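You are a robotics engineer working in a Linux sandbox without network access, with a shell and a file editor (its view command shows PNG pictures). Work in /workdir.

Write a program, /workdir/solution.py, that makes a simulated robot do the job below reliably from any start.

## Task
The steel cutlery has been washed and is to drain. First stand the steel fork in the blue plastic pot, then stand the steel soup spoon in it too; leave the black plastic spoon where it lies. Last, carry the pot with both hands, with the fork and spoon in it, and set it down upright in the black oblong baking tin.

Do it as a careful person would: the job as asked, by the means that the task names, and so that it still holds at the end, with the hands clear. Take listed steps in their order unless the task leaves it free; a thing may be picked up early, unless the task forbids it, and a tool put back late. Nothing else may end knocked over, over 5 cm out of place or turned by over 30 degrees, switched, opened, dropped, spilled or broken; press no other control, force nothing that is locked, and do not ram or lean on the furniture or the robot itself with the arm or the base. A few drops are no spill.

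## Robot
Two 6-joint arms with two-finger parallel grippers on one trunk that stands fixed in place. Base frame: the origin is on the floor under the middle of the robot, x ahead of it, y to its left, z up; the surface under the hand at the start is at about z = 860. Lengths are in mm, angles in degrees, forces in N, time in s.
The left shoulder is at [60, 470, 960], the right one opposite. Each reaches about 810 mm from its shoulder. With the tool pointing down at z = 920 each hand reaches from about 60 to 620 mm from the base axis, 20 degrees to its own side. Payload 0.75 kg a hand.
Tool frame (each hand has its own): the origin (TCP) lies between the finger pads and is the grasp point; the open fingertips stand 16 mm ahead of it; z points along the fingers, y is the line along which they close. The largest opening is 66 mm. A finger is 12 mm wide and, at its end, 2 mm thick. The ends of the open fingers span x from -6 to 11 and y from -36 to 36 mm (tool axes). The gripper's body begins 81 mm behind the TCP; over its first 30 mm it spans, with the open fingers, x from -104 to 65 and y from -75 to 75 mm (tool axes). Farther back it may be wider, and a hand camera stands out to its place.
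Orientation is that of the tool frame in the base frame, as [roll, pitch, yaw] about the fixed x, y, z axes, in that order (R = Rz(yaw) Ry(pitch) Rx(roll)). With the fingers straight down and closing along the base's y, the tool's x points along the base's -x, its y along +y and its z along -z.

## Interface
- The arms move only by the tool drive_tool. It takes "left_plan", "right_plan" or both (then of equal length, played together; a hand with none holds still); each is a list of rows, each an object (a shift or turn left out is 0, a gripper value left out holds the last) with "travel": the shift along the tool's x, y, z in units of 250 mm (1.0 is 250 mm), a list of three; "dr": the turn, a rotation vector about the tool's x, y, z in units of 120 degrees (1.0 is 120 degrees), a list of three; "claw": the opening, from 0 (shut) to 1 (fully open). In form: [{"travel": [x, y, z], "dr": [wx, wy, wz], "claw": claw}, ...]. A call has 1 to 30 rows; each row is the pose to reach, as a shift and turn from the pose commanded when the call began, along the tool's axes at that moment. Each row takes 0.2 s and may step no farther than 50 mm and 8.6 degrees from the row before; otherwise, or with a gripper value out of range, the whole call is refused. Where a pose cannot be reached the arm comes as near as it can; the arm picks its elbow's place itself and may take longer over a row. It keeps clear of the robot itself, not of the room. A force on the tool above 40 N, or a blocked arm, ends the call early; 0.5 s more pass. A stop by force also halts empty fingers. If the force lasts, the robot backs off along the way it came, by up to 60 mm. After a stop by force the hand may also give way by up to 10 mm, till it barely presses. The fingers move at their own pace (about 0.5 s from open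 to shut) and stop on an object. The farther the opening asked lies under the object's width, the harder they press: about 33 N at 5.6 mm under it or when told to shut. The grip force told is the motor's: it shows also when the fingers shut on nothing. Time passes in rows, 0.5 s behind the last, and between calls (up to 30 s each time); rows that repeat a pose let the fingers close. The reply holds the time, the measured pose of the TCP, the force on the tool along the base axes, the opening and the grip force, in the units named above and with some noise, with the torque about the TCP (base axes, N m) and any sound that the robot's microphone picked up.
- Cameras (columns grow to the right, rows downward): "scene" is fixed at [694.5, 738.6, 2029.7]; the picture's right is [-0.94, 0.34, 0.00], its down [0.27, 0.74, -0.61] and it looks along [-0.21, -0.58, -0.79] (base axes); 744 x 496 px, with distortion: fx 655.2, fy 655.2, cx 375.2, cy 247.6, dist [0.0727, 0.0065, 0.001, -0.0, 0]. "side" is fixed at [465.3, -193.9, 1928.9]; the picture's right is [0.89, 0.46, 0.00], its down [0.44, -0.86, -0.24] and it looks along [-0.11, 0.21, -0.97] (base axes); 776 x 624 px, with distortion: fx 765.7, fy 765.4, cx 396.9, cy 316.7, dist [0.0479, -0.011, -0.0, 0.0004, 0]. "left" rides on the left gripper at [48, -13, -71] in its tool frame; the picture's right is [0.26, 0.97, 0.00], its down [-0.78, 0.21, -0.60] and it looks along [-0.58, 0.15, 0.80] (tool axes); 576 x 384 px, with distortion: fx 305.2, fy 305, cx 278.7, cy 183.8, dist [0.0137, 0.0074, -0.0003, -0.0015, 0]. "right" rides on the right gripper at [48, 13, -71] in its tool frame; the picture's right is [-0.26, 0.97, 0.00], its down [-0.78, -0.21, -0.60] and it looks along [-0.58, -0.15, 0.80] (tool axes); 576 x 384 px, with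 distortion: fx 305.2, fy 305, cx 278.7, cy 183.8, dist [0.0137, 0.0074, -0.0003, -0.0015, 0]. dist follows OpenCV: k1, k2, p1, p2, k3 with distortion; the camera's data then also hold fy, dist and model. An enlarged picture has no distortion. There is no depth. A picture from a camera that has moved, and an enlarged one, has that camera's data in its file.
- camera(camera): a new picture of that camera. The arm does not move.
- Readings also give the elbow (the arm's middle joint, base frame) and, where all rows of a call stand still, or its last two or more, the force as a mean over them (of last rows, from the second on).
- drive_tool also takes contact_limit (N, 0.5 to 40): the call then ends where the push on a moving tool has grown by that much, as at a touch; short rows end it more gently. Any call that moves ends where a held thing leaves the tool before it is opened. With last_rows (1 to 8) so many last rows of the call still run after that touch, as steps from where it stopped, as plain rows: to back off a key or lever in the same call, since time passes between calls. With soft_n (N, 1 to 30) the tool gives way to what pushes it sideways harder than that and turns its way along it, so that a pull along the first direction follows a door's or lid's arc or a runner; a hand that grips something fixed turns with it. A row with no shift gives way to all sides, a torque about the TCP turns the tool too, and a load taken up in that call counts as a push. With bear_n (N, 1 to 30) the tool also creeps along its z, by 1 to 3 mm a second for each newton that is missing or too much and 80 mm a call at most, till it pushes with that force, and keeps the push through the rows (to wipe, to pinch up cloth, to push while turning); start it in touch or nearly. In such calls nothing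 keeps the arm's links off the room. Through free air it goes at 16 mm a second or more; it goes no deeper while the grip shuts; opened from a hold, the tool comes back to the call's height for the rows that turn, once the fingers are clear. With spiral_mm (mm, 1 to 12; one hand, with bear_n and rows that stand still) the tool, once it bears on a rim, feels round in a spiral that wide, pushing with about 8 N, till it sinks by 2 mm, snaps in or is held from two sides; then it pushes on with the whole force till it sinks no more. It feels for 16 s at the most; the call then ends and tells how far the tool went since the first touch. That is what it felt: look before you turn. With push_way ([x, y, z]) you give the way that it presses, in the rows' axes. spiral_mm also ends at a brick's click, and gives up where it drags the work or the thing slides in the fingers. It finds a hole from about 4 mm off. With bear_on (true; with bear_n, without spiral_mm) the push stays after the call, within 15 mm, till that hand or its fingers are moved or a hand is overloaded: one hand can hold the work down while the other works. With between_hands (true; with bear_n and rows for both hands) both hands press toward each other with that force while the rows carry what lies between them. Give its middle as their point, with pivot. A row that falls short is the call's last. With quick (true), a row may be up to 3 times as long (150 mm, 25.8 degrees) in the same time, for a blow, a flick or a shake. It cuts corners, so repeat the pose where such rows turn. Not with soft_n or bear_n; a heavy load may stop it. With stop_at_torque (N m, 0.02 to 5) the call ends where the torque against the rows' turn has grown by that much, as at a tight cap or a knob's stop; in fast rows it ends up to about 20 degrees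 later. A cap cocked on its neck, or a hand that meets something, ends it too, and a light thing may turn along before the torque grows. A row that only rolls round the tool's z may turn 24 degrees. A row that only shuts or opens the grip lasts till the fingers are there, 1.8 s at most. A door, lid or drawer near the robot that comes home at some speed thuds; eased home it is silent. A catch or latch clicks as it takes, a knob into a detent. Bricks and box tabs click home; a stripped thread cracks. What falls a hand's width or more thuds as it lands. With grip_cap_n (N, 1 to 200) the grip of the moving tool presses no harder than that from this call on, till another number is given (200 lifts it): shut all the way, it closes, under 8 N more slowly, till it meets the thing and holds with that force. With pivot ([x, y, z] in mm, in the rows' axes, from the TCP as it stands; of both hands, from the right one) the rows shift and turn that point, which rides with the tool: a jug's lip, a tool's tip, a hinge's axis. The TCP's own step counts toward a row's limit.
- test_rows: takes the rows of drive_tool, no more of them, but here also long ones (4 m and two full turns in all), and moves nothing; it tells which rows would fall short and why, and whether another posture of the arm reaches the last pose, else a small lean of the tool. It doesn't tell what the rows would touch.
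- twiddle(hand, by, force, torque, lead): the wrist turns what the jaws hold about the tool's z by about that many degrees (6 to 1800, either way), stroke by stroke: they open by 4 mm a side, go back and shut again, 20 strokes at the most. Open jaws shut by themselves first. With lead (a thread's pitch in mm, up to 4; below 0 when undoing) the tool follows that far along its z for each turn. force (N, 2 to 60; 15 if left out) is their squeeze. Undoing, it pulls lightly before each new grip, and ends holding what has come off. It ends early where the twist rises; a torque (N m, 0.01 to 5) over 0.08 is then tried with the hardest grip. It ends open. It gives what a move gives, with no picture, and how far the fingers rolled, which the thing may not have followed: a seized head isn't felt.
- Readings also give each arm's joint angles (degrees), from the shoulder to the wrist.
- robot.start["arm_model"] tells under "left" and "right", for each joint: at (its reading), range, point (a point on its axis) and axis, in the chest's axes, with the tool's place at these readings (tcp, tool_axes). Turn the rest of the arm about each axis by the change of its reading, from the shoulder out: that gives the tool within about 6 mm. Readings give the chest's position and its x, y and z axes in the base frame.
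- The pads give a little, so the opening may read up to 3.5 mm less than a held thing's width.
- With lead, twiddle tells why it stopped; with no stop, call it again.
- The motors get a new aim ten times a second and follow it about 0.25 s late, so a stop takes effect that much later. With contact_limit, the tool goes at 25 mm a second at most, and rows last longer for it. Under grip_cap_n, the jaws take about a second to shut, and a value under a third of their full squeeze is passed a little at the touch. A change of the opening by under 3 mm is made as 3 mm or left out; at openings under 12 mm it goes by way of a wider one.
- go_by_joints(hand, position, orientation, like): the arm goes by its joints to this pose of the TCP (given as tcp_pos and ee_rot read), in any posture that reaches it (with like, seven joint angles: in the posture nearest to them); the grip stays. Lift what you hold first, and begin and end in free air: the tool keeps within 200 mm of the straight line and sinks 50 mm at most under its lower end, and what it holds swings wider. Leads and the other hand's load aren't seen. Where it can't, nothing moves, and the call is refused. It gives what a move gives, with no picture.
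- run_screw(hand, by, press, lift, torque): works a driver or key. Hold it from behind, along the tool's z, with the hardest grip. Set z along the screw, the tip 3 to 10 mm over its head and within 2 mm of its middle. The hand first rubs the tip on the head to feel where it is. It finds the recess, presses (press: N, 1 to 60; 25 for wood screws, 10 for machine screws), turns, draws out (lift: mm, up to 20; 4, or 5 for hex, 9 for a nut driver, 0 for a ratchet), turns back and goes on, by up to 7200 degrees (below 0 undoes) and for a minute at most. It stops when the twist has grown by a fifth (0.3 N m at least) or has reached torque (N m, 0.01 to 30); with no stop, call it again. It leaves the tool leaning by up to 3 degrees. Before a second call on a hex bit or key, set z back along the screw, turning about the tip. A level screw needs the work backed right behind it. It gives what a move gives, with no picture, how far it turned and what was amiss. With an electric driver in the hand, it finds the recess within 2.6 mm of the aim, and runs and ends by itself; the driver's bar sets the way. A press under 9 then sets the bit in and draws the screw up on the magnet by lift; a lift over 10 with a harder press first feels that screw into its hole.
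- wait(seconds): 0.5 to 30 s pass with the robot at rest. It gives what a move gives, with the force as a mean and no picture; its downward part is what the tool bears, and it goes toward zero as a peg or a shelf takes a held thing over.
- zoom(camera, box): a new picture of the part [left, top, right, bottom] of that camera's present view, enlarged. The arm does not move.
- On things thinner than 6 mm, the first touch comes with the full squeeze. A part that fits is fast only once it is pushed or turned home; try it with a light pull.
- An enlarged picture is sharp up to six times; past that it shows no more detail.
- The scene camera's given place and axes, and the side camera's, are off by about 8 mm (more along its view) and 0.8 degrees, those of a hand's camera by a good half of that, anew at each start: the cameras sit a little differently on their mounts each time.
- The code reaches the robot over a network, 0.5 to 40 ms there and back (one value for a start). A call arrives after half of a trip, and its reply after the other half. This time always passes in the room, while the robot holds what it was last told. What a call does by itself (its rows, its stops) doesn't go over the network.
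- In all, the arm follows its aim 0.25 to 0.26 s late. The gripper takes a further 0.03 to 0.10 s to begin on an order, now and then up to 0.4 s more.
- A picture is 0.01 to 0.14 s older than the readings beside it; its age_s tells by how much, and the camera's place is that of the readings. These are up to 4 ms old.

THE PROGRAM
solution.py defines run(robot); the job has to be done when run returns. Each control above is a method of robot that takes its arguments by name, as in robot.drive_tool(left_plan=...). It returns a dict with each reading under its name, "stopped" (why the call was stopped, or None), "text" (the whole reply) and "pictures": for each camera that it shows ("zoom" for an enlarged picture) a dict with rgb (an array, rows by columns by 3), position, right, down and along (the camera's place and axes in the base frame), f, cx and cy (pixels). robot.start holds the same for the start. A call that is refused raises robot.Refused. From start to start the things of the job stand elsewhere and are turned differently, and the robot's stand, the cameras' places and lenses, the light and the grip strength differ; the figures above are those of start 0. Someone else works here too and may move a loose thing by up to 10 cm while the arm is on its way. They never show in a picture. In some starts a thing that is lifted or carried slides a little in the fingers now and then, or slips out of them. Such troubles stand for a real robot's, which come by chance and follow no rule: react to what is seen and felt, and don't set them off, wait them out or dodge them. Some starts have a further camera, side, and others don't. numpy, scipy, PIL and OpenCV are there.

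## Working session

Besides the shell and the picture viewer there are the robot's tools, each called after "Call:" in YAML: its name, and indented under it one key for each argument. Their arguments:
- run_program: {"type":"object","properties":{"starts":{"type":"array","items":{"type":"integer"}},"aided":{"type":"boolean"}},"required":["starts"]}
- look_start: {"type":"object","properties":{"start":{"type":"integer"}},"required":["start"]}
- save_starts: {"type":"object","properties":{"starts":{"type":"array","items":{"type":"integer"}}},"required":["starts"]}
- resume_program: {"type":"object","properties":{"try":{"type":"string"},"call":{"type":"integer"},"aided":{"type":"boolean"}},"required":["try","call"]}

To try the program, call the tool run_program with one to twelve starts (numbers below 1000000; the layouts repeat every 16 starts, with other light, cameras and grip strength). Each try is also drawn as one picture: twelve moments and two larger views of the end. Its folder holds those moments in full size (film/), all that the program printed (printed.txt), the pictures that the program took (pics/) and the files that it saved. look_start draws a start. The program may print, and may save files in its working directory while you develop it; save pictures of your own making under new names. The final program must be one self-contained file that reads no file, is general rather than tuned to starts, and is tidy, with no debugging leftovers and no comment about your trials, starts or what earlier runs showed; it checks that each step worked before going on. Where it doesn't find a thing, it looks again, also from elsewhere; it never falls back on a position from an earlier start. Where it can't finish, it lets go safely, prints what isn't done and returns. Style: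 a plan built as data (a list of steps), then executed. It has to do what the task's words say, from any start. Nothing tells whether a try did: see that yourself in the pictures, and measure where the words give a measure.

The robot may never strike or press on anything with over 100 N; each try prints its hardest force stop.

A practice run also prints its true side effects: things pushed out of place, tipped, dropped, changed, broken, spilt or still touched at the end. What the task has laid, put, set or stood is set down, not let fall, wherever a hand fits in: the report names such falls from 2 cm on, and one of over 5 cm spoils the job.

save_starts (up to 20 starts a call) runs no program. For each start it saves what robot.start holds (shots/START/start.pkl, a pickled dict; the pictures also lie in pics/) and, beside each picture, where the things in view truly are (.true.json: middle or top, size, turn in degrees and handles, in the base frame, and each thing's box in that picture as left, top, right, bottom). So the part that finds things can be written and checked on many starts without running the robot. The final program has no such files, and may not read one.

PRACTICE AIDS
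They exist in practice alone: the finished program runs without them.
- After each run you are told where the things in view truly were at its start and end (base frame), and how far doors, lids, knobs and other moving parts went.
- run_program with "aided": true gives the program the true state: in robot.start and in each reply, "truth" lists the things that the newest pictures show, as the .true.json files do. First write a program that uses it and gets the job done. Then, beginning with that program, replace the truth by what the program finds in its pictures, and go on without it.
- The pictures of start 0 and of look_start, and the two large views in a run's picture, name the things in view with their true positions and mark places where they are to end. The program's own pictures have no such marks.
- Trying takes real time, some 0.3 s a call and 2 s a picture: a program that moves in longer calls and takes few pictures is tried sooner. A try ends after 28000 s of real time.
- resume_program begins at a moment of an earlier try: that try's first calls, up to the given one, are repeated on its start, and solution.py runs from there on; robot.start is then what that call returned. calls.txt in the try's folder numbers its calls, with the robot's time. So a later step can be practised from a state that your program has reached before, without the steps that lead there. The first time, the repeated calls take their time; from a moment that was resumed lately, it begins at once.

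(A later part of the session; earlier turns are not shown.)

```bash
cd /workdir && ls && wc -l src/* && cat src/a_head.py src/b_vision.py
```

```text
__pycache__
build.sh
devlib.py
exp1.py
exp2.py
exp3.py
exp4.py
mont.py
pic.py
pics
runs
shots
solution.py
src
src_011
start0
tmp
tr.sh
  141 src/a_head.py
  375 src/b_vision.py
  349 src/c_arm.py
  698 src/d_job.py
   81 src/z_dev.py
 1644 total
"""Stand the steel fork and the steel soup spoon in the blue pot, then carry the pot
with both hands into the baking tin.

The fixed cameras tell roughly where things are.  Every touch is then aimed with the
hand's own camera, because only that shares the errors of the arm's readings.
Lengths are in mm, angles in degrees, forces in N.
"""
from collections import Counter
from copy import copy
from dataclasses import dataclass, field, replace
from itertools import product
from typing import Callable

import cv2
import numpy as np
from scipy.fft import irfft2, rfft2
from scipy.optimize import least_squares
from scipy.spatial import ConvexHull, cKDTree
from scipy.spatial.transform import Rotation

COUNTER_Z = 860.0
WORK_AREA = (150.0, 780.0, -480.0, 520.0)      # x from, x to, y from, y to
HANDS = ("left", "right")
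UP = np.array([0.0, 0.0, 1.0])

PIECE_LENGTH = 190.0
PIECE_TOP = 5.0                                # a lying handle's upper face over the counter
POT_HEIGHT = 115.0
POT_FLOOR = 7.0
POT_PROFILE = ((0.0, 39.8), (23.0, 43.0), (46.0, 45.3), (69.0, 46.8), (92.0, 47.7), (115.0, 47.5))
POT_RADIUS = 48.0
TIN_HALF = np.array([150.0, 120.0])
TIN_HEIGHT = 35.0
FINGERTIP = 16.0                               # ahead of the TCP
FULL_GAP = 66.0


class Setback(Exception):
    """A step did not work out as planned; it may be tried again."""


# ---------------------------------------------------------------- geometry

def turn(*rotvec):
    return Rotation.from_rotvec(np.radians(rotvec)).as_matrix()


def turn_of(matrix):
    return np.degrees(Rotation.from_matrix(matrix).as_rotvec())


def level(heading):
    """The level unit vector with this heading."""
    return np.array([np.cos(np.radians(heading)), np.sin(np.radians(heading)), 0.0])


def heading_of(vector):
    return float(np.degrees(np.arctan2(vector[1], vector[0])))


def wrapped(angle):
    return (angle + 180.0) % 360.0 - 180.0


def norm(vector, axis=-1):
    return np.linalg.norm(vector, axis=axis)


@dataclass
class Pose:
    at: np.ndarray
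    axes: np.ndarray = field(default_factory=lambda: np.eye(3))

    def place(self, points):
        return np.asarray(points, float) @ self.axes.T + self.at

    def then(self, other):
        return Pose(self.place(other.at), self.axes @ other.axes)

    def inverse(self):
        return Pose(-self.at @ self.axes, self.axes.T)

    def shifted(self, shift):
        return Pose(self.at + shift, self.axes)

    def toward(self, other, share):
        swing = turn(*turn_of(other.axes @ self.axes.T) * share)
        return Pose(self.at + (other.at - self.at) * share, swing @ self.axes)

    @property
    def heading(self):
        return heading_of(self.axes[:, 0])

    @property
    def tilt(self):
        return float(np.degrees(np.arccos(np.clip(self.axes[2, 2], -1.0, 1.0))))


def on_counter(x, y, heading=0.0, height=0.0):
    return Pose(np.array([x, y, COUNTER_Z + height]), turn(0, 0, heading))


def ring(radius, height, count=36):
    angles = np.linspace(0, 2 * np.pi, count, endpoint=False)
    return np.stack([radius * np.cos(angles), radius * np.sin(angles), np.full(count, height)], 1)


def rounded_box(half, corner, height):
    circle = ring(corner, height, 24) @ turn(0, 0, 7.5).T
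    return circle + np.sign(circle) * [*(half - corner), 0.0]


def mirrored(side):
    """A closed flat outline, anticlockwise, from the half of it that has y > 0."""
    side = np.asarray(side, float)
    return np.pad(np.vstack([side * [1, -1], side[::-1]]), ((0, 0), (0, 1)))


def bowl(middle, length, width):
    angles = np.radians(np.linspace(168, 6, 14))
    return list(zip(middle + length * np.cos(angles), width * np.sin(angles)))


# A piece of cutlery has its origin at the end of its handle and its x toward its head.
NECK = 134.0
HANDLE = [(0, 5.0), (2.5, 7.3), (38, 7.3), (NECK, 3.2)]
OUTLINES = {
    "fork": mirrored(HANDLE + [(150.5, 12.3), (159, 12.3), (190, 11.3)]),
    "spoon": mirrored(HANDLE + bowl(162, 28, 19.2)),
}
PIECE_PARTS = {kind: (points[points[:, 0] <= NECK], points[points[:, 0] >= NECK]) for kind, points in OUTLINES.items()}
# The pot and the tin have their origin in the middle of their foot.
POT_BODY = np.vstack([ring(radius, height) for height, radius in POT_PROFILE])
TIN_BODY = np.vstack([rounded_box(TIN_HALF, 25.0, TIN_HEIGHT), rounded_box(TIN_HALF - 4, 21.0, 2.0)])
# Sections through a finger, from its tip back: x from, x to, y from and y to (both beyond the pad), z.
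FINGER_SECTIONS = ((-2.2, 8.4, 0.0, 0.2, 16.0), (-12.5, 14.4, 2.7, 13.6, -14.0), (-27.0, 23.0, 6.4, 32.0, -55.0))


def finger_body(side, gap):
    return np.array([(x, side * (0.518 * gap + y), z) for *spans, z in FINGER_SECTIONS
                     for x in spans[:2] for y in spans[2:]])

# ---------------------------------------------------------------- vision

class View:
    """A picture together with the geometry of its camera."""

    def __init__(self, picture):
        self.rgb = np.asarray(picture["rgb"], np.float32)
        self.eye = np.array(picture["position"], float)
        self.axes = np.array([picture["right"], picture["down"], picture["along"]], float)
        self.focal = np.array([picture["f"], picture.get("fy", picture["f"])], float)
        self.middle = np.array([picture["cx"], picture["cy"]], float)
        self.dist = np.array(picture.get("dist", np.zeros(5)), float)
        self.clear = np.ones(self.rgb.shape[:2], np.float32)
        self.logs = np.log(cv2.GaussianBlur(self.rgb, (0, 0), 0.7) + 10.0)

    def project(self, points):
        local = (np.asarray(points, float) - self.eye) @ self.axes.T
        flat = np.clip(local[..., :2] / np.maximum(local[..., 2:], 1.0), -4.0, 4.0)
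        x, y = flat[..., 0], flat[..., 1]
        k1, k2, p1, p2, k3 = self.dist
        r2 = np.minimum(x * x + y * y, 2.0)
        gain = 1 + r2 * (k1 + r2 * (k2 + r2 * k3))
        bent = np.stack([x * gain + 2 * p1 * x * y + p2 * (r2 + 2 * x * x),
                         y * gain + 2 * p2 * x * y + p1 * (r2 + 2 * y * y)], -1)
        return bent * self.focal + self.middle

    def at_height(self, pixel, z):
        """Where the ray of a pixel meets the level plane at z."""
        flat = cv2.undistortPoints(np.array([[(pixel - self.middle) / self.focal]]), np.eye(3), self.dist)
        ray = np.append(flat.ravel(), 1.0) @ self.axes
        return self.eye + ray * (z - self.eye[2]) / ray[2]

    def scale_at(self, point):
        """Pixels to a millimetre at this point."""
        return self.focal[0] / max((point - self.eye) @ self.axes[2], 30.0)

    def silhouette(self, points):
        mask = np.zeros(self.clear.shape, np.uint8)
        cv2.fillConvexPoly(mask, cv2.convexHull(np.round(self.project(points)).astype(np.int32)), 1)
        return mask

    def hide(self, points, margin):
        """Leave out of account what a convex body covers, and so many pixels round it."""
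        size = 2 * int(margin) + 1
        self.clear[cv2.dilate(self.silhouette(points), np.ones((size, size), np.uint8)) > 0] = 0.0

    def without(self, bodies, margin):
        twin = copy(self)
        twin.clear = self.clear.copy()
        for points in bodies:
            twin.hide(points, margin)
        return twin


def sample(image, pixels):
    pixels = np.asarray(pixels, np.float32)
    return cv2.remap(image, pixels[..., 0], pixels[..., 1], cv2.INTER_LINEAR)


def is_blue(rgb):
    red, green, blue = np.moveaxis(rgb, -1, 0)
    return (blue > 1.45 * red + 12) & (green > 0.3 * blue) & (blue > 0.95 * green) & (blue > 40)


def is_orange(rgb):
    red, green, blue = np.moveaxis(rgb, -1, 0)
    return (red > 70) & (green < 0.84 * red) & (green > 0.42 * red) & (blue < 0.88 * green)


# How much an edge looks like that of a thing, from the logarithms of the colours on its two sides.

def pot_edge(inside, outside):
    step = inside - outside
    bluer = (step[..., 2] - step[..., 0]) * (outside[..., 2] - outside[..., 0] < 0.45)
    brighter = step[..., 2] * (outside[..., 2] < 4.35) * (inside[..., 2] - inside[..., 0] > 0.7)
    return np.maximum(bluer, brighter).clip(0.0) * (inside[..., 2] > inside[..., 0] - 0.05)


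def dark_edge(inside, outside):
    return np.clip(outside.max(-1) - inside.max(-1), 0.0, None) * (inside.max(-1) < 4.95)


def steel_edge(inside, outside):
    step = inside - outside
    paler = (step[..., 1] - step[..., 0]) * (outside[..., 0] > 4.2)
    on_orange = outside[..., 0] - outside[..., 1] > 0.14
    return np.maximum(4.0 * paler, 0.4 * norm(step) * ~on_orange)


def border_points(view, pose, corners, count):
    """Points spread along a closed outline, in the thing's axes, each with a second one a little on."""
    ends = np.roll(corners, -1, 0)
    lengths = np.sqrt(norm(view.project(pose.place(ends)) - view.project(pose.place(corners)))
                      * norm(ends - corners))
    reached = np.cumsum(lengths)
    marks = (np.arange(count) + 0.5) / count * reached[-1]
    edge = np.searchsorted(reached, marks)
    along = (ends - corners)[edge]
    points = ends[edge] - along * ((reached[edge] - marks) / lengths[edge])[:, None]
    return points, points + along / norm(along)[:, None] * 0.1


def body_border(body, count=160):
    def border(view, pose):
        return border_points(view, pose, body[ConvexHull(view.project(pose.place(body))).vertices], count)
    return border


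def piece_border(kind):
    def border(view, pose):
        corners = OUTLINES[kind]
        if (view.eye - pose.at) @ pose.axes[:, 2] > 0:
            corners = corners[::-1]
        return border_points(view, pose, corners, 220)
    return border


def edge_profiles(view, pose, border, edge, reach):
    """The strength of the edge at each pixel step across a thing's border."""
    points, onward = border(view, pose)
    pixels = view.project(pose.place(points))
    along = view.project(pose.place(onward)) - pixels
    outward = along[:, ::-1] * [1, -1] / (norm(along)[:, None] + 1e-9)
    steps = np.arange(-reach - 2, reach + 3)
    lines = pixels[:, None] + steps[:, None] * outward[:, None]
    colours, clear = sample(view.logs, lines), sample(view.clear, lines) > 0.99
    strength = edge(colours[:, :-4], colours[:, 4:]) + edge(colours[:, 1:-3], colours[:, 3:-1])
    clear = clear[:, :-4] & clear[:, 4:]
    return points, pixels, outward, strength * clear, clear[:, reach]


@dataclass
class Fit:
    pose: Pose
    points: np.ndarray   # along the border, in the thing's axes
    clear: np.ndarray    # whether each is in clear view
    met: np.ndarray      # whether the picture has its edge there

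    @property
    def seen(self):
        return self.clear.sum() / max(len(self.clear), 1)

    @property
    def support(self):
        return (self.met & self.clear).sum() / max(self.clear.sum(), 1)

    def part(self, chosen):
        return Fit(self.pose, self.points[chosen], self.clear[chosen], self.met[chosen])

    def good(self, seen=0.35, support=0.6):
        return self.seen >= seen and self.support >= support


def best_of(fits, **least):
    """The pose of the best supported fit that is good, or None."""
    fit = max((fit for fit in fits if fit.good(**least)), key=lambda fit: fit.support ** 3 * fit.seen, default=None)
    return fit and fit.pose


def fit_outline(view, guess, border, edge, spread, reaches, pivot=(0.0, 0.0, 0.0)):
    """Fit a thing's border to the edges in a picture.

    spread: how far it may be from the guess, along and about its own axes at the pivot.
    reaches: how far to seek the edges in each round, in mm.
    """
    spread, pivot = np.array(spread, float), np.array(pivot, float)

    def posed(change):
        swing = turn(*change[3:] * spread[3:])
        return guess.then(Pose(pivot + change[:3] * spread[:3] - swing @ pivot, swing))

    change = np.zeros(6)
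    scale = view.scale_at(guess.place(pivot))
    for reach_mm in reaches:
        reach = max(int(round(reach_mm * scale)), 3)
        points, pixels, outward, strength, clear = edge_profiles(view, posed(change), border, edge, reach)
        steps = np.arange(-reach, reach + 1)
        best = np.argmax(strength / (1 + (steps / reach) ** 2), 1)
        found = strength[np.arange(len(best)), best] > 0.3
        if found.sum() < 12:
            return Fit(guess, points, clear, np.zeros_like(found))
        weights = strength[found] ** 2 * (np.abs(np.arange(len(steps)) - best[found, None]) <= 1)
        targets = pixels[found] + outward[found] * (weights @ steps / weights.sum(1))[:, None]

        def misses(change):
            gaps = view.project(posed(change).place(points[found])) - targets
            return (gaps * outward[found]).sum(1)

        def costs(change, slack=max(reach / 4, 1.0)):
            miss = misses(change) / slack
            return np.append(0.8 * np.sign(miss) * np.sqrt(np.log1p(miss * miss)), change)

        change = least_squares(costs, change, max_nfev=15).x
    met = found.copy()
    met[found] = np.abs(misses(change)) < max(1.6, 0.9 * scale)
    return Fit(posed(change), points, clear, met)


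class Overhead:
    """What a view shows of a level plane, as a map with x down its rows and y along its columns."""

    def __init__(self, view, area, height, pitch):
        self.corner, self.pitch, self.height = np.array(area[::2]), pitch, height
        x, y = np.meshgrid(np.arange(*area[:2], pitch), np.arange(*area[2:], pitch), indexing="ij")
        pixels = view.project(np.stack([x, y, np.full_like(x, COUNTER_Z + height)], -1))
        self.rgb = sample(cv2.GaussianBlur(view.rgb, (0, 0), 0.7), pixels)
        self.clear = (sample(view.clear, pixels) > 0.99) & ~is_blue(self.rgb)

    def classes(self):
        """Maps of what is steel and of what is black: 1 where it is, -1 where it isn't, 0 where unknown."""
        logs = np.log(self.rgb + 8.0)
        tones = np.dstack([logs[..., 1] - logs[..., 0], logs[..., 1]])
        bare = counter = is_orange(self.rgb) & self.clear
        if counter.sum() < 100:
            return np.zeros(bare.shape, np.float32), np.zeros(bare.shape, np.float32)
        for width in (25.0, 12.0, 8.0):
            weight = bare.astype(np.float32)[..., None]
            total = cv2.GaussianBlur(np.dstack([tones * weight, weight]), (0, 0), width / self.pitch)
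            usual = (total[..., :2] + 1e-3 * np.median(tones[counter], 0)) / (total[..., 2:] + 1e-3)
            paler, brighter = np.moveaxis(tones - usual, -1, 0)
            bare = counter & (paler < 0.04)
        dark = np.clip((-0.62 - brighter) / 0.25, 0.0, 1.0)
        steel = np.clip((paler - 0.03) / 0.05, 0.0, 1.0) * (1 - dark)
        return tuple(((2 * share - 1) * self.clear).astype(np.float32) for share in (steel, dark))

    def search(self, evidence, outline, band, headings, keep=3):
        """The best places of a flat outline: evidence in a band within it and none in a band around."""
        middle = (outline.max(0) + outline.min(0)) / 2
        half = int((norm(outline - middle).max() + band) / self.pitch) + 2
        shape = [cv2.getOptimalDFTSize(size + half + 1) for size in np.maximum(evidence.shape, half)]
        spectrum = rfft2(evidence, shape)
        best = np.full(evidence.shape, -1.0, np.float32)
        best_heading = np.zeros(evidence.shape, np.float32)
        for heading in headings:
            corners = ((outline - middle) @ turn(0, 0, heading).T)[:, 1::-1] / self.pitch + half
            inside = np.zeros((2 * half + 1,) * 2, np.uint8)
            cv2.fillPoly(inside, [np.round(corners * 16).astype(np.int32)], 1, shift=4)
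            within, around = (part * (cv2.distanceTransform(part, cv2.DIST_L2, 3) * self.pitch < band)
                              for part in (inside, 1 - inside))
            kernel = (within / within.sum() - around / around.sum()).astype(np.float32) / 2
            score = irfft2(spectrum * rfft2(kernel[::-1, ::-1], shape), shape)
            score = score[half:half + best.shape[0], half:half + best.shape[1]]
            best_heading[score > best] = heading
            best = np.maximum(best, score)
        places = []
        for _ in range(keep):
            cell = np.unravel_index(best.argmax(), best.shape)
            centre = on_counter(*self.corner + np.array(cell) * self.pitch, best_heading[cell], self.height)
            places.append((float(best[cell]), centre.then(Pose(-middle * [1, 1, 0]))))
            cv2.circle(best, (int(cell[1]), int(cell[0])), int(45 / self.pitch), -1.0, -1)
        return places


def area_round(point, half):
    return point[0] - half, point[0] + half, point[1] - half, point[1] + half


def middle_of(piece):
    return piece.place([PIECE_LENGTH / 2, 0, 0])


def reversed_piece(piece):
    return piece.then(Pose(np.array([PIECE_LENGTH, 0.0, 0.0]), turn(0, 0, 180)))


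def spot_pot(view, area=WORK_AREA):
    """Roughly where the pot stands: the blue patch over the counter that is nearest to its size."""
    mask = cv2.morphologyEx((is_blue(view.rgb) * view.clear).astype(np.uint8), cv2.MORPH_CLOSE,
                            np.ones((7, 7), np.uint8))
    count, _, stats, centres = cv2.connectedComponentsWithStats(mask)
    places = []
    for size, centre in zip(stats[1:, cv2.CC_STAT_AREA], centres[1:]):
        x, y, _ = view.at_height(centre, COUNTER_Z + 0.58 * POT_HEIGHT)
        if size > 80 and area[0] < x < area[1] and area[2] < y < area[3]:
            pot = on_counter(x, y)
            share = size / max((view.silhouette(pot.place(POT_BODY)) * view.clear).sum(), 1)
            places.append((min(share, 1 / share), pot))
    share, pot = max(places, key=lambda place: place[0], default=(0.0, None))
    return pot if share > 0.3 else None


def fit_pot(view, guess, spread=(30, 30, 0.3, 0.1, 0.1, 0.01), reaches=(20, 12, 6, 3, 2)):
    return fit_outline(view, guess, body_border(POT_BODY), pot_edge, spread, reaches, (0, 0, POT_HEIGHT / 2))


def find_pot(view):
    guess = spot_pot(view)
    return guess and best_of([fit_pot(view, guess)], seen=0.4, support=0.55)


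def pot_near(view, guess):
    """The pot as a hand camera shows it near a guess, though the fingers hide much of it; or None."""
    worth = (2.0 * is_blue(view.rgb) - 1.0) * view.clear
    for pitch in (14.0, 5.0):
        guess = max((guess.shifted([pitch * x, pitch * y, 0.0]) for x, y in product(range(-3, 4), repeat=2)),
                    key=lambda pot: worth[view.silhouette(pot.place(POT_BODY)) > 0].sum() - norm(pot.at - guess.at))
    fits = [fit_pot(view, guess.shifted(UP * z), (12, 12, 10, 3, 3, 0.01), (9, 5, 3, 2, 1.5)) for z in (0, -10, 10)]
    return best_of(fits, seen=0.15, support=0.6)


def pot_by_rim(view, guess):
    """The pot from a short arc of its rim, as a hand sees it from just over its mouth; or None."""
    fits = [fit_pot(view, guess.shifted([x, y, 0.0]), (10, 10, 4, 1, 1, 0.01), (14, 8, 4, 2))
            for x, y in ((0, 0), *product((-12, 12), repeat=2))]
    return min((fit.pose for fit in fits if fit.good(0.06, 0.85)), key=lambda pot: norm(pot.at - guess.at), default=None)


def pot_mismatch(view, pot):
    """The share of the pixels in and just around a pot's expected outline that gainsay it."""
    inner, outer, near = (view.silhouette(pot.place(POT_BODY * [scale, scale, 1.0])) * view.clear > 0
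                          for scale in (0.72, 1.28, 2.0))
    warm = view.rgb[..., 0] > view.rgb[..., 2] + 25
    wrong = (inner & warm).sum() + (near & ~outer & is_blue(view.rgb)).sum()
    return wrong / (inner.sum() + 400.0)


def fit_tin(view, guess, reaches=(14, 8, 4, 3)):
    return fit_outline(view, guess, body_border(TIN_BODY, 240), dark_edge, (20, 20, 1, 0.5, 0.5, 6), reaches)


def find_tin(view):
    """The tin, by its black rim on the counter."""
    overhead = Overhead(view, (WORK_AREA[0], WORK_AREA[1] + 80, *WORK_AREA[2:]), 0.7 * TIN_HEIGHT, 3.0)
    bright = overhead.rgb.max(-1)
    counter = is_orange(overhead.rgb) & (bright > 0.6 * np.percentile(bright, 80))
    evidence = np.where(counter, -1.0, bright < 0.45 * np.percentile(bright, 80)) * overhead.clear
    places = overhead.search(evidence.astype(np.float32), rounded_box(TIN_HALF, 25.0, 0.0), 14.0, range(0, 180, 3))
    fits = [fit_tin(view, on_counter(tin.at[0] + x, tin.at[1] + y, tin.heading)) for score, tin in places
            for x, y in ((0, 0), *product((-20, 20), repeat=2)) if score > 0.2]
    return best_of(fits, seen=0.35, support=0.62)


def piece_places(view, kind, area, pitch=1.5):
    """The places that look most like this piece of steel cutlery, best first."""
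    overhead = Overhead(view, area, PIECE_TOP, pitch)
    places = overhead.search(overhead.classes()[0], OUTLINES[kind], 9.0, range(0, 360, 3), keep=5)
    return [piece for score, piece in places if score > 0.25]


def fit_piece(view, kind, guess, spread=(15, 15, 6, 2, 2, 8), reaches=(8, 4, 2, 1.5, 1.5), pivot=(60, 0, 0)):
    return fit_outline(view, guess, piece_border(kind), steel_edge, spread, reaches, pivot)


def recognise(view, kind, guess, rivals):
    """Fit a piece near the guess, either way round; None unless it plainly is this piece and none of its rivals."""
    def fitted(name):
        return max((fit_piece(view, name, pose) for pose in (guess, reversed_piece(guess))), key=lambda fit: fit.support)

    fit = fitted(kind)
    handle, end = (fit.part(fit.points[:, 0] < length) for length in (NECK, 3.0))
    plain = fit.good(0.5, 0.77) and handle.good(0.5, 0.9) and (end.seen < 0.5 or end.support > 0.5)
    return fit.pose if plain and all(fitted(rival).support < fit.support - 0.04 for rival in rivals) else None


def clutter_beside(view, piece):
    """Points of other things that lie beside a piece's handle, in the piece's axes."""
    overhead = Overhead(view, area_round(piece.place([50, 0, 0]), 90.0), PIECE_TOP, 1.5)
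    covered = cv2.morphologyEx((np.maximum(*overhead.classes()) > 0).astype(np.uint8), cv2.MORPH_OPEN,
                               np.ones((3, 3), np.uint8))
    points = overhead.corner + np.argwhere(covered) * overhead.pitch
    points = (points - piece.at[:2]) @ turn(0, 0, piece.heading)[:2, :2]
    return points[np.abs(points[:, 1]) > 12.0]


def fit_fingers(view, tool, gap):
    """Where the tool is by the look of its fingertips."""
    def border(view, pose):
        parts = [body_border(finger_body(side, gap)[:8], 240)(view, pose) for side in (-1, 1)]
        points, onward = (np.vstack(part) for part in zip(*parts))
        return points[points[:, 2] > -10], onward[points[:, 2] > -10]

    fits = [fit_outline(view, tool.then(Pose(np.array([x, 0.0, z]))), border, dark_edge, (6, 4, 7, 0.3, 0.3, 0.4),
                        (8, 4, 2, 1, 1), (0, 0, FINGERTIP)) for x, z in ((0, 0), *product((-4, 4), (-7, 7)))]
    return max(fits, key=lambda fit: fit.support)
```

```bash
cd /workdir && cat src/c_arm.py
```

```text
# ---------------------------------------------------------------- arms

def box_points(*spans, pitch=14.0):
    grids = [np.linspace(low, high, int(np.ceil((high - low) / pitch)) + 1) for low, high in spans]
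    return np.array(list(product(*grids)))


# The hand without its fingers, in tool axes: rail, carriage, motor, housing and camera.
HAND_BODY = np.vstack([
    box_points((-22, 22), (-76, 76), (-102, -76)),
    box_points((-36, 33), (-40, 40), (-104, -90)),
    box_points((-38, 28), (-28, 28), (-200, -104), pitch=22),
    box_points((-116, -36), (-24, 24), (-142, -103), pitch=18),
    box_points((22, 66), (-23, 23), (-96, -68)),
])
LINK_RADIUS = 48.0
TOUCH_STEP = 1.6
TOUCH_FORCE = 11.0
STIFFNESS = np.array([2.8, 5.0, 6.0, 1.5, 2.5, 1.0])       # N m for a degree, shoulder to wrist


def hand_points(gap):
    fingers = [finger_body(side, gap).reshape(-1, 4, 3) for side in (-1, 1)]
    return np.vstack([HAND_BODY] + [np.linspace(a, b, 6).reshape(-1, 3)
                                    for finger in fingers for a, b in zip(finger, finger[1:])])


def about(axis, angle):
    c, s = np.cos(np.radians(angle)), np.sin(np.radians(angle))
    if axis == "z":
        return np.array([[c, -s, 0], [s, c, 0], [0, 0, 1]])
    return np.array([[c, 0, s], [0, 1, 0], [-s, 0, c]])


def pointing(heading, pitch=0.0):
    """Tool axes with the fingers down and -x toward the heading, then swung toward it by pitch."""
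    return about("z", heading) @ about("y", 180.0 - pitch)


class Arm:
    """One arm's kinematics, and what was last asked of it."""

    def __init__(self, hand, start):
        model = start["arm_model"][hand]
        chest = Pose(np.array(start["chest position"]), np.array(start["chest axes"]).T)
        shoulder, elbow, wrist, tcp = chest.place([model["point"][i] for i in (1, 3, 5)] + [model["tcp"]])
        self.hand, self.side = hand, 1.0 if hand == "right" else -1.0
        self.shoulder = shoulder
        self.upper, self.fore, self.tool = norm(elbow - shoulder), norm(wrist - elbow), norm(tcp - wrist)
        ahead = (elbow - shoulder) @ level(self.side * model["at"][0])
        self.crank = np.degrees(np.arctan2(ahead, (elbow - shoulder)[2])) - model["at"][1]
        self.limits = np.delete(np.array(model["range"]), 2, 0)
        self.read(start)
        self.forget_aim()
        self.claw = 1.0

    def read(self, reply):
        axes = Rotation.from_euler("xyz", reply[self.hand + "_ee_rot"], degrees=True).as_matrix()
        self.pose = Pose(np.array(reply[self.hand + "_tcp_pos"], float), axes)
        self.joints = np.delete(np.array(reply[self.hand + "_joint angles"], float), 2)
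        self.gap = reply[self.hand + "_finger_gap"]
        self.force = np.array(reply[self.hand + "_contact_force"], float)

    def forget_aim(self):
        """After a stop the robot is commanded to where it is."""
        self.command, self.aim = self.pose, self.joints
        self.sense, self.push = np.zeros(6), np.zeros(3)

    def skeleton(self, joints):
        """The elbow, the wrist and the tool's pose."""
        waist = about("z", self.side * joints[0])
        elbow = self.shoulder + waist @ about("y", joints[1] + self.crank)[:, 2] * self.upper
        axes = waist @ about("y", joints[1] + joints[2])
        wrist = elbow + axes[:, 2] * self.fore
        axes = axes @ about("z", self.side * joints[3]) @ about("y", joints[4]) @ about("z", self.side * joints[5])
        return elbow, wrist, Pose(wrist + axes[:, 2] * self.tool, axes)

    def forward(self, joints):
        return self.skeleton(joints)[2]

    def stretch(self, pose):
        return norm(pose.at - pose.axes[:, 2] * self.tool - self.shoulder)

    def inverse(self, pose):
        """The joint angles for a pose, elbow up and wrist bent forward; None where out of reach."""
        way = pose.at - pose.axes[:, 2] * self.tool - self.shoulder
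        far = norm(way)
        if not 90.0 < far < self.upper + self.fore - 4.0:
            return None
        slope = np.arccos(way[2] / far)
        upper = slope - np.arccos((self.upper ** 2 + far ** 2 - self.fore ** 2) / (2 * self.upper * far))
        fore = slope + np.arccos((self.fore ** 2 + far ** 2 - self.upper ** 2) / (2 * self.fore * far))
        waist, upper, fore = heading_of(way), np.degrees(upper) - self.crank, np.degrees(fore)
        rest = (about("z", waist) @ about("y", fore)).T @ pose.axes
        roll, bend, spin = np.degrees([np.arctan2(rest[1, 2], rest[0, 2]), np.arccos(np.clip(rest[2, 2], -1, 1)),
                                       np.arctan2(rest[2, 1], -rest[2, 0])])
        return np.array([self.side * waist, upper, fore - upper, self.side * roll, bend, self.side * spin])

    def leeway(self, poses):
        """The fewest degrees that the joints keep from their limits and from a straight wrist."""
        joints = [self.inverse(pose) for pose in poses]
        if any(each is None for each in joints) or np.abs(np.diff(joints, axis=0)).max(initial=0) > 90:
            return -90.0
        joints = np.array(joints)
        return min((joints - self.limits[:, 0]).min(), (self.limits[:, 1] - joints).min(), joints[:, 4].min() - 7)

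    def lag(self, joints):
        """How far the joints rest from their command: sag by gravity, and friction against the last motion."""
        upper, fore = np.radians([joints[1] + self.crank, joints[1] + joints[2]])
        outward = self.forward(joints).axes[:, 2] @ level(self.side * joints[0])
        load = np.sin(upper) + 0.6 * np.sin(fore) + 0.1 * outward
        sag = np.array([0.0, 0.17 + 1.03 * load, 0.4, 0.0, 0.06, 0.0])
        friction = np.array([0.14, 0.52 + 0.52 * load, 0.37, 0.14, 0.22, 0.1])
        return sag - 0.92 * friction * self.sense

    def command_for(self, joints):
        """The pose to command so that the arm comes to these joint angles, pressing with self.push."""
        self.sense = np.clip(self.sense + (joints - self.aim) / 0.06, -1.0, 1.0)
        self.aim = joints
        offset = -self.lag(joints)
        if self.push.any():
            at = self.forward(joints).at
            levers = np.array([self.forward(joints + step).at - at for step in np.eye(6) * 0.1]) / np.radians(100.0)
            offset += levers @ self.push / STIFFNESS
        return self.forward(np.clip(joints + offset, *self.limits.T))

    def line(self, goal, step):
        """Joint angles along the straight way from the present aim to a pose."""
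        begin = self.forward(self.aim)
        count = int(max(norm(goal.at - begin.at) / step, norm(turn_of(goal.axes @ begin.axes.T)) / 5.0)) + 1
        path = [self.inverse(begin.toward(goal, share)) for share in np.linspace(0, 1, count + 1)[1:]]
        if any(joints is None for joints in path) or np.abs(np.diff([self.aim, *path], axis=0)).max() > 60:
            raise Setback(f"the {self.hand} hand cannot reach that far")
        return path

    def links(self, joints):
        elbow, wrist, _ = self.skeleton(joints)
        return np.vstack([np.linspace(self.shoulder, elbow, 8)[3:], np.linspace(elbow, wrist, 10)])

    def bodies(self):
        """Convex bodies that cover the arm and its hand as they are now."""
        elbow, wrist, _ = self.skeleton(self.joints)
        disc = ring(LINK_RADIUS, 0.0, 8)
        links = [np.vstack([begin + disc, end + disc]) for begin, end in ((self.shoulder, elbow), (elbow, wrist))]
        fingers = [finger_body(side, self.gap) for side in (-1, 1)]
        return links + [self.pose.place(part) for part in (HAND_BODY, *fingers)]


@dataclass
class Room:
    """What is known to stand in the hands' way."""
    pot: Pose = None
    tin: Pose = None
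    standing: dict = field(default_factory=dict)           # kind of piece: the heading of its lean

    def shifted(self, shift):
        return replace(self, pot=self.pot and self.pot.shifted(shift), tin=self.tin and self.tin.shifted(shift))

    def clearance(self, points):
        gaps = [np.full(len(points), 200.0)]
        if self.pot is not None:
            local = points - self.pot.at
            gaps.append(outside(norm(local[:, :2]) - POT_RADIUS, local[:, 2] - POT_HEIGHT))
            for heading in self.standing.values():
                handle = np.linspace(level(heading) * 40 + UP * POT_HEIGHT, level(heading) * 72 + UP * 178, 5)
                gaps.append(norm(local[:, None] - handle).min(1) - 22.0)
        if self.tin is not None:
            local = self.tin.inverse().place(points)
            gaps.append(outside(*(np.abs(local[:, :2]) - TIN_HALF).T, local[:, 2] - TIN_HEIGHT))
        return np.min(gaps, 0)


def outside(*excesses):
    """The signed distance from a solid, from how far a point lies beyond each of its bounds."""
    excesses = np.stack(excesses, -1)
    return norm(np.maximum(excesses, 0.0)) + np.minimum(excesses.max(-1), 0.0)


class Rig:
    """The robot's two arms and its cameras."""

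    def __init__(self, robot):
        self.robot = robot
        self.arms = {hand: Arm(hand, robot.start) for hand in HANDS}
        self.fixed_cameras = [name for name in ("scene", "side") if name in robot.start["pictures"]]
        self.wide = {name: View(robot.start["pictures"][name]) for name in self.fixed_cameras}
        self.mount_errors = {hand: [] for hand in HANDS}
        for hand, arm in self.arms.items():
            self.hand_view(arm, robot.start["pictures"][hand])

    def other(self, arm):
        return self.arms["left" if arm.hand == "right" else "right"]

    def drive(self, paths, claw=None, hold=1, **options):
        """Play joint paths, one to an arm, together."""
        count = max(len(path) for path in paths.values())
        commands = {}
        for arm, path in paths.items():
            path = np.array([arm.aim, *path])
            marks = np.linspace(0, len(path) - 1, count + 1)
            path = np.array([np.interp(marks, np.arange(len(path)), column) for column in path.T]).T
            first = path[0] + np.clip(path[1] - path[0], -0.13, 0.13)      # takes up the friction
            commands[arm] = [arm.command] + [arm.command_for(joints) for joints in (first, *path[1:])]
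            arm.claw = arm.claw if claw is None else float(np.clip(claw, 0.0, 1.0))
        rows = []
        for index in range(count + 1):
            steps = [poses[index].inverse().then(poses[index + 1]) for poses in commands.values()]
            parts = int(max(max(norm(step.at) / 45.0, norm(turn_of(step.axes)) / 8.0) for step in steps)) + 1
            rows += [{arm: poses[index].toward(poses[index + 1], (part + 1) / parts) for arm, poses in commands.items()}
                     for part in range(parts)]
        rows += rows[-1:] * hold
        for begin in range(0, len(rows), 30):
            self.send(rows[begin:begin + 30], options)

    def send(self, rows, options):
        plans = {}
        for arm in rows[0]:
            steps = [arm.command.inverse().then(row[arm]) for row in rows]
            plans[arm.hand + "_plan"] = [{"travel": (step.at / 250.0).tolist(), "claw": arm.claw,
                                          "dr": (turn_of(step.axes) / 120.0).tolist()} for step in steps]
        reply = self.robot.drive_tool(**plans, **options)
        for arm in self.arms.values():
            arm.read(reply)
        for arm, pose in rows[-1].items():
            arm.command = pose
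            if reply["stopped"]:
                arm.forget_aim()
        if reply["stopped"]:
            raise Setback(reply["stopped"])

    def move(self, goals, step=25.0, **options):
        """Go straight to a pose with each of these arms."""
        self.drive({arm: arm.line(goal, step) for arm, goal in goals.items()}, **options)

    def settle(self, goals, step=15.0, within=2.0, **options):
        """Go straight to the poses, and make up for what the readings show to be missing."""
        self.move(goals, step, **options)
        for _ in range(2):
            misses = {arm: goal.at - arm.pose.at for arm, goal in goals.items()}
            if max(norm(miss) for miss in misses.values()) < within:
                break
            self.move({arm: arm.forward(arm.aim).shifted(np.clip(miss, -6, 6)) for arm, miss in misses.items()})

    def grip(self, arms, claw, **options):
        self.drive({arm: [arm.aim] for arm in arms}, claw=claw, hold=5, **options)

    def lower_to_touch(self, arms, farthest):
        """Go down in small steps till the readings no longer follow, or the force rises; tells whether they did."""
        heights, forces = [np.mean([arm.pose.at[2] for arm in arms])], []
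        for _ in range(int(farthest / TOUCH_STEP)):
            self.move({arm: arm.forward(arm.aim).shifted(-TOUCH_STEP * UP) for arm in arms}, hold=0)
            heights.append(np.mean([arm.pose.at[2] for arm in arms]))
            forces.append(np.mean([arm.force[2] for arm in arms]))
            stalled = len(heights) > 3 and heights[-4] - heights[-1] < TOUCH_STEP
            if stalled or forces[-1] > np.median(forces[:3]) + TOUCH_FORCE:
                return True
        return False

    def hover(self, arm, height):
        """Lift off what the hand touches and come down again till it reads this much above it."""
        goal = arm.pose.at[2] + height
        self.move({arm: arm.forward(arm.aim).shifted((height + 9.0) * UP)}, step=5.0, hold=0)
        for _ in range(10):
            above = arm.pose.at[2] - goal
            if above < 0.3:
                break
            self.move({arm: arm.forward(arm.aim).shifted(-min(0.6 * above + 0.2, 3.0) * UP)}, hold=0)

    def rise(self, arm, height, **options):
        """Go straight up to this height, or as near to it as the joints allow."""
        here = arm.forward(arm.aim)
        poses = [here.shifted(UP * lift) for lift in np.arange(height - here.at[2], 0.0, -15.0)]
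        goal = next((pose for pose in poses if arm.leeway([pose]) > 3.0 and arm.stretch(pose) < 580.0), None)
        if goal is not None:
            self.move({arm: goal}, **options)

    def path_clearance(self, arm, path, room, load=()):
        """The least distance of the arm, its hand and its load from the room and from the other arm."""
        other = self.other(arm)
        bodies = ((cKDTree(other.forward(other.aim).place(hand_points(FULL_GAP))), 10.0),
                  (cKDTree(other.links(other.aim)), LINK_RADIUS + 10.0))
        shape = np.vstack([hand_points(arm.gap), *load])
        hand = np.vstack([arm.forward(joints).place(shape) for joints in path])
        links = np.vstack([arm.links(joints) for joints in path])
        gaps = []
        for points, radius in ((hand, 0.0), (links, LINK_RADIUS)):
            gaps += [room.clearance(points).min() - radius, points[:, 2].min() - COUNTER_Z - radius]
            gaps += [tree.query(points, distance_upper_bound=200.0)[0].min() - girth - radius for tree, girth in bodies]
        return min(gaps)

    def route(self, arm, begin, end, room, load=()):
        """A path through joint space, arched as high as it needs to be, and its clearance."""
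        span = np.abs(end - begin)
        count = int(max(span[:3].max() / 3.0, span[3:].sum() / 7.0, 3))
        shares = (1 - np.cos(np.linspace(0, np.pi, int(1.3 * count) + 1)))[:, None] / 2
        wanted = min(self.path_clearance(arm, [begin, end], room, load) - 3.0, 40.0)
        routes = []
        for arch in (0.0, 8.0, 16.0, 26.0):
            path = begin + (end - begin) * shares - arch * np.sqrt(np.sin(np.pi * shares).clip(0)) * np.eye(6)[1]
            path = np.clip(path, *(arm.limits + [2.0, -2.0]).T)
            routes.append((self.path_clearance(arm, path[::2], room, load), path[1:]))
            if routes[-1][0] >= wanted:
                break
        return max(routes, key=lambda route: route[0])

    def travel(self, arm, goal, room, load=(), **options):
        """Go through free air to a pose, however the wrist has to turn for it."""
        end = arm.inverse(goal)
        if end is None:
            raise Setback(f"the {arm.hand} hand cannot reach that far")
        clearance, path = self.route(arm, arm.aim, end, room, load)
        if clearance < min(8.0, self.path_clearance(arm, [arm.aim], room, load) - 3.0):
            raise Setback(f"no clear way for the {arm.hand} hand")
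        self.drive({arm: path}, **options)

    def anchor(self, arm):
        """Give the present command again as an absolute pose, so that no error stays in the relative ones."""
        angles = Rotation.from_matrix(arm.command.axes).as_euler("xyz", degrees=True)
        arm.read(self.robot.go_by_joints(hand=arm.hand, position=arm.command.at.tolist(), orientation=angles.tolist(),
                                         like=np.insert(arm.aim, 2, 0.0).tolist()))

    def look(self, camera):
        picture = self.robot.camera(camera=camera)["pictures"][camera]
        if camera in HANDS:
            return self.hand_view(self.arms[camera], picture)
        return View(picture).without([body for arm in self.arms.values() for body in arm.bodies()], 6)

    def look_closely(self, camera, points):
        """An enlarged picture of these points from a fixed camera; None if they are out of its view."""
        wide = self.wide[camera]
        pixels, size = wide.project(points), wide.clear.shape[::-1]
        low, high = np.clip([pixels.min(0), pixels.max(0)], 0, size).astype(int)
        if (high - low).min() < 20:
            return None
        return View(self.robot.zoom(camera=camera, box=[*low.tolist(), *high.tolist()])["pictures"]["zoom"])

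    def hand_view(self, arm, picture):
        """A hand camera's view, set right by where it shows the fingertips, with the fingers left out."""
        view, errors = View(picture), self.mount_errors[arm.hand]
        if arm.gap > 30.0 and len(errors) < 5:
            fit = fit_fingers(view, arm.pose, arm.gap)
            if fit.good(0.9, 0.93):
                errors.append(arm.pose.inverse().then(fit.pose).place([0, 0, FINGERTIP]) - [0, 0, FINGERTIP])
        if errors:
            view.eye -= arm.pose.axes @ np.median(errors, 0)
        for side in (-1, 1):
            view.hide(arm.pose.place(finger_body(side, arm.gap)), 6 if errors else 16)
        return view
```

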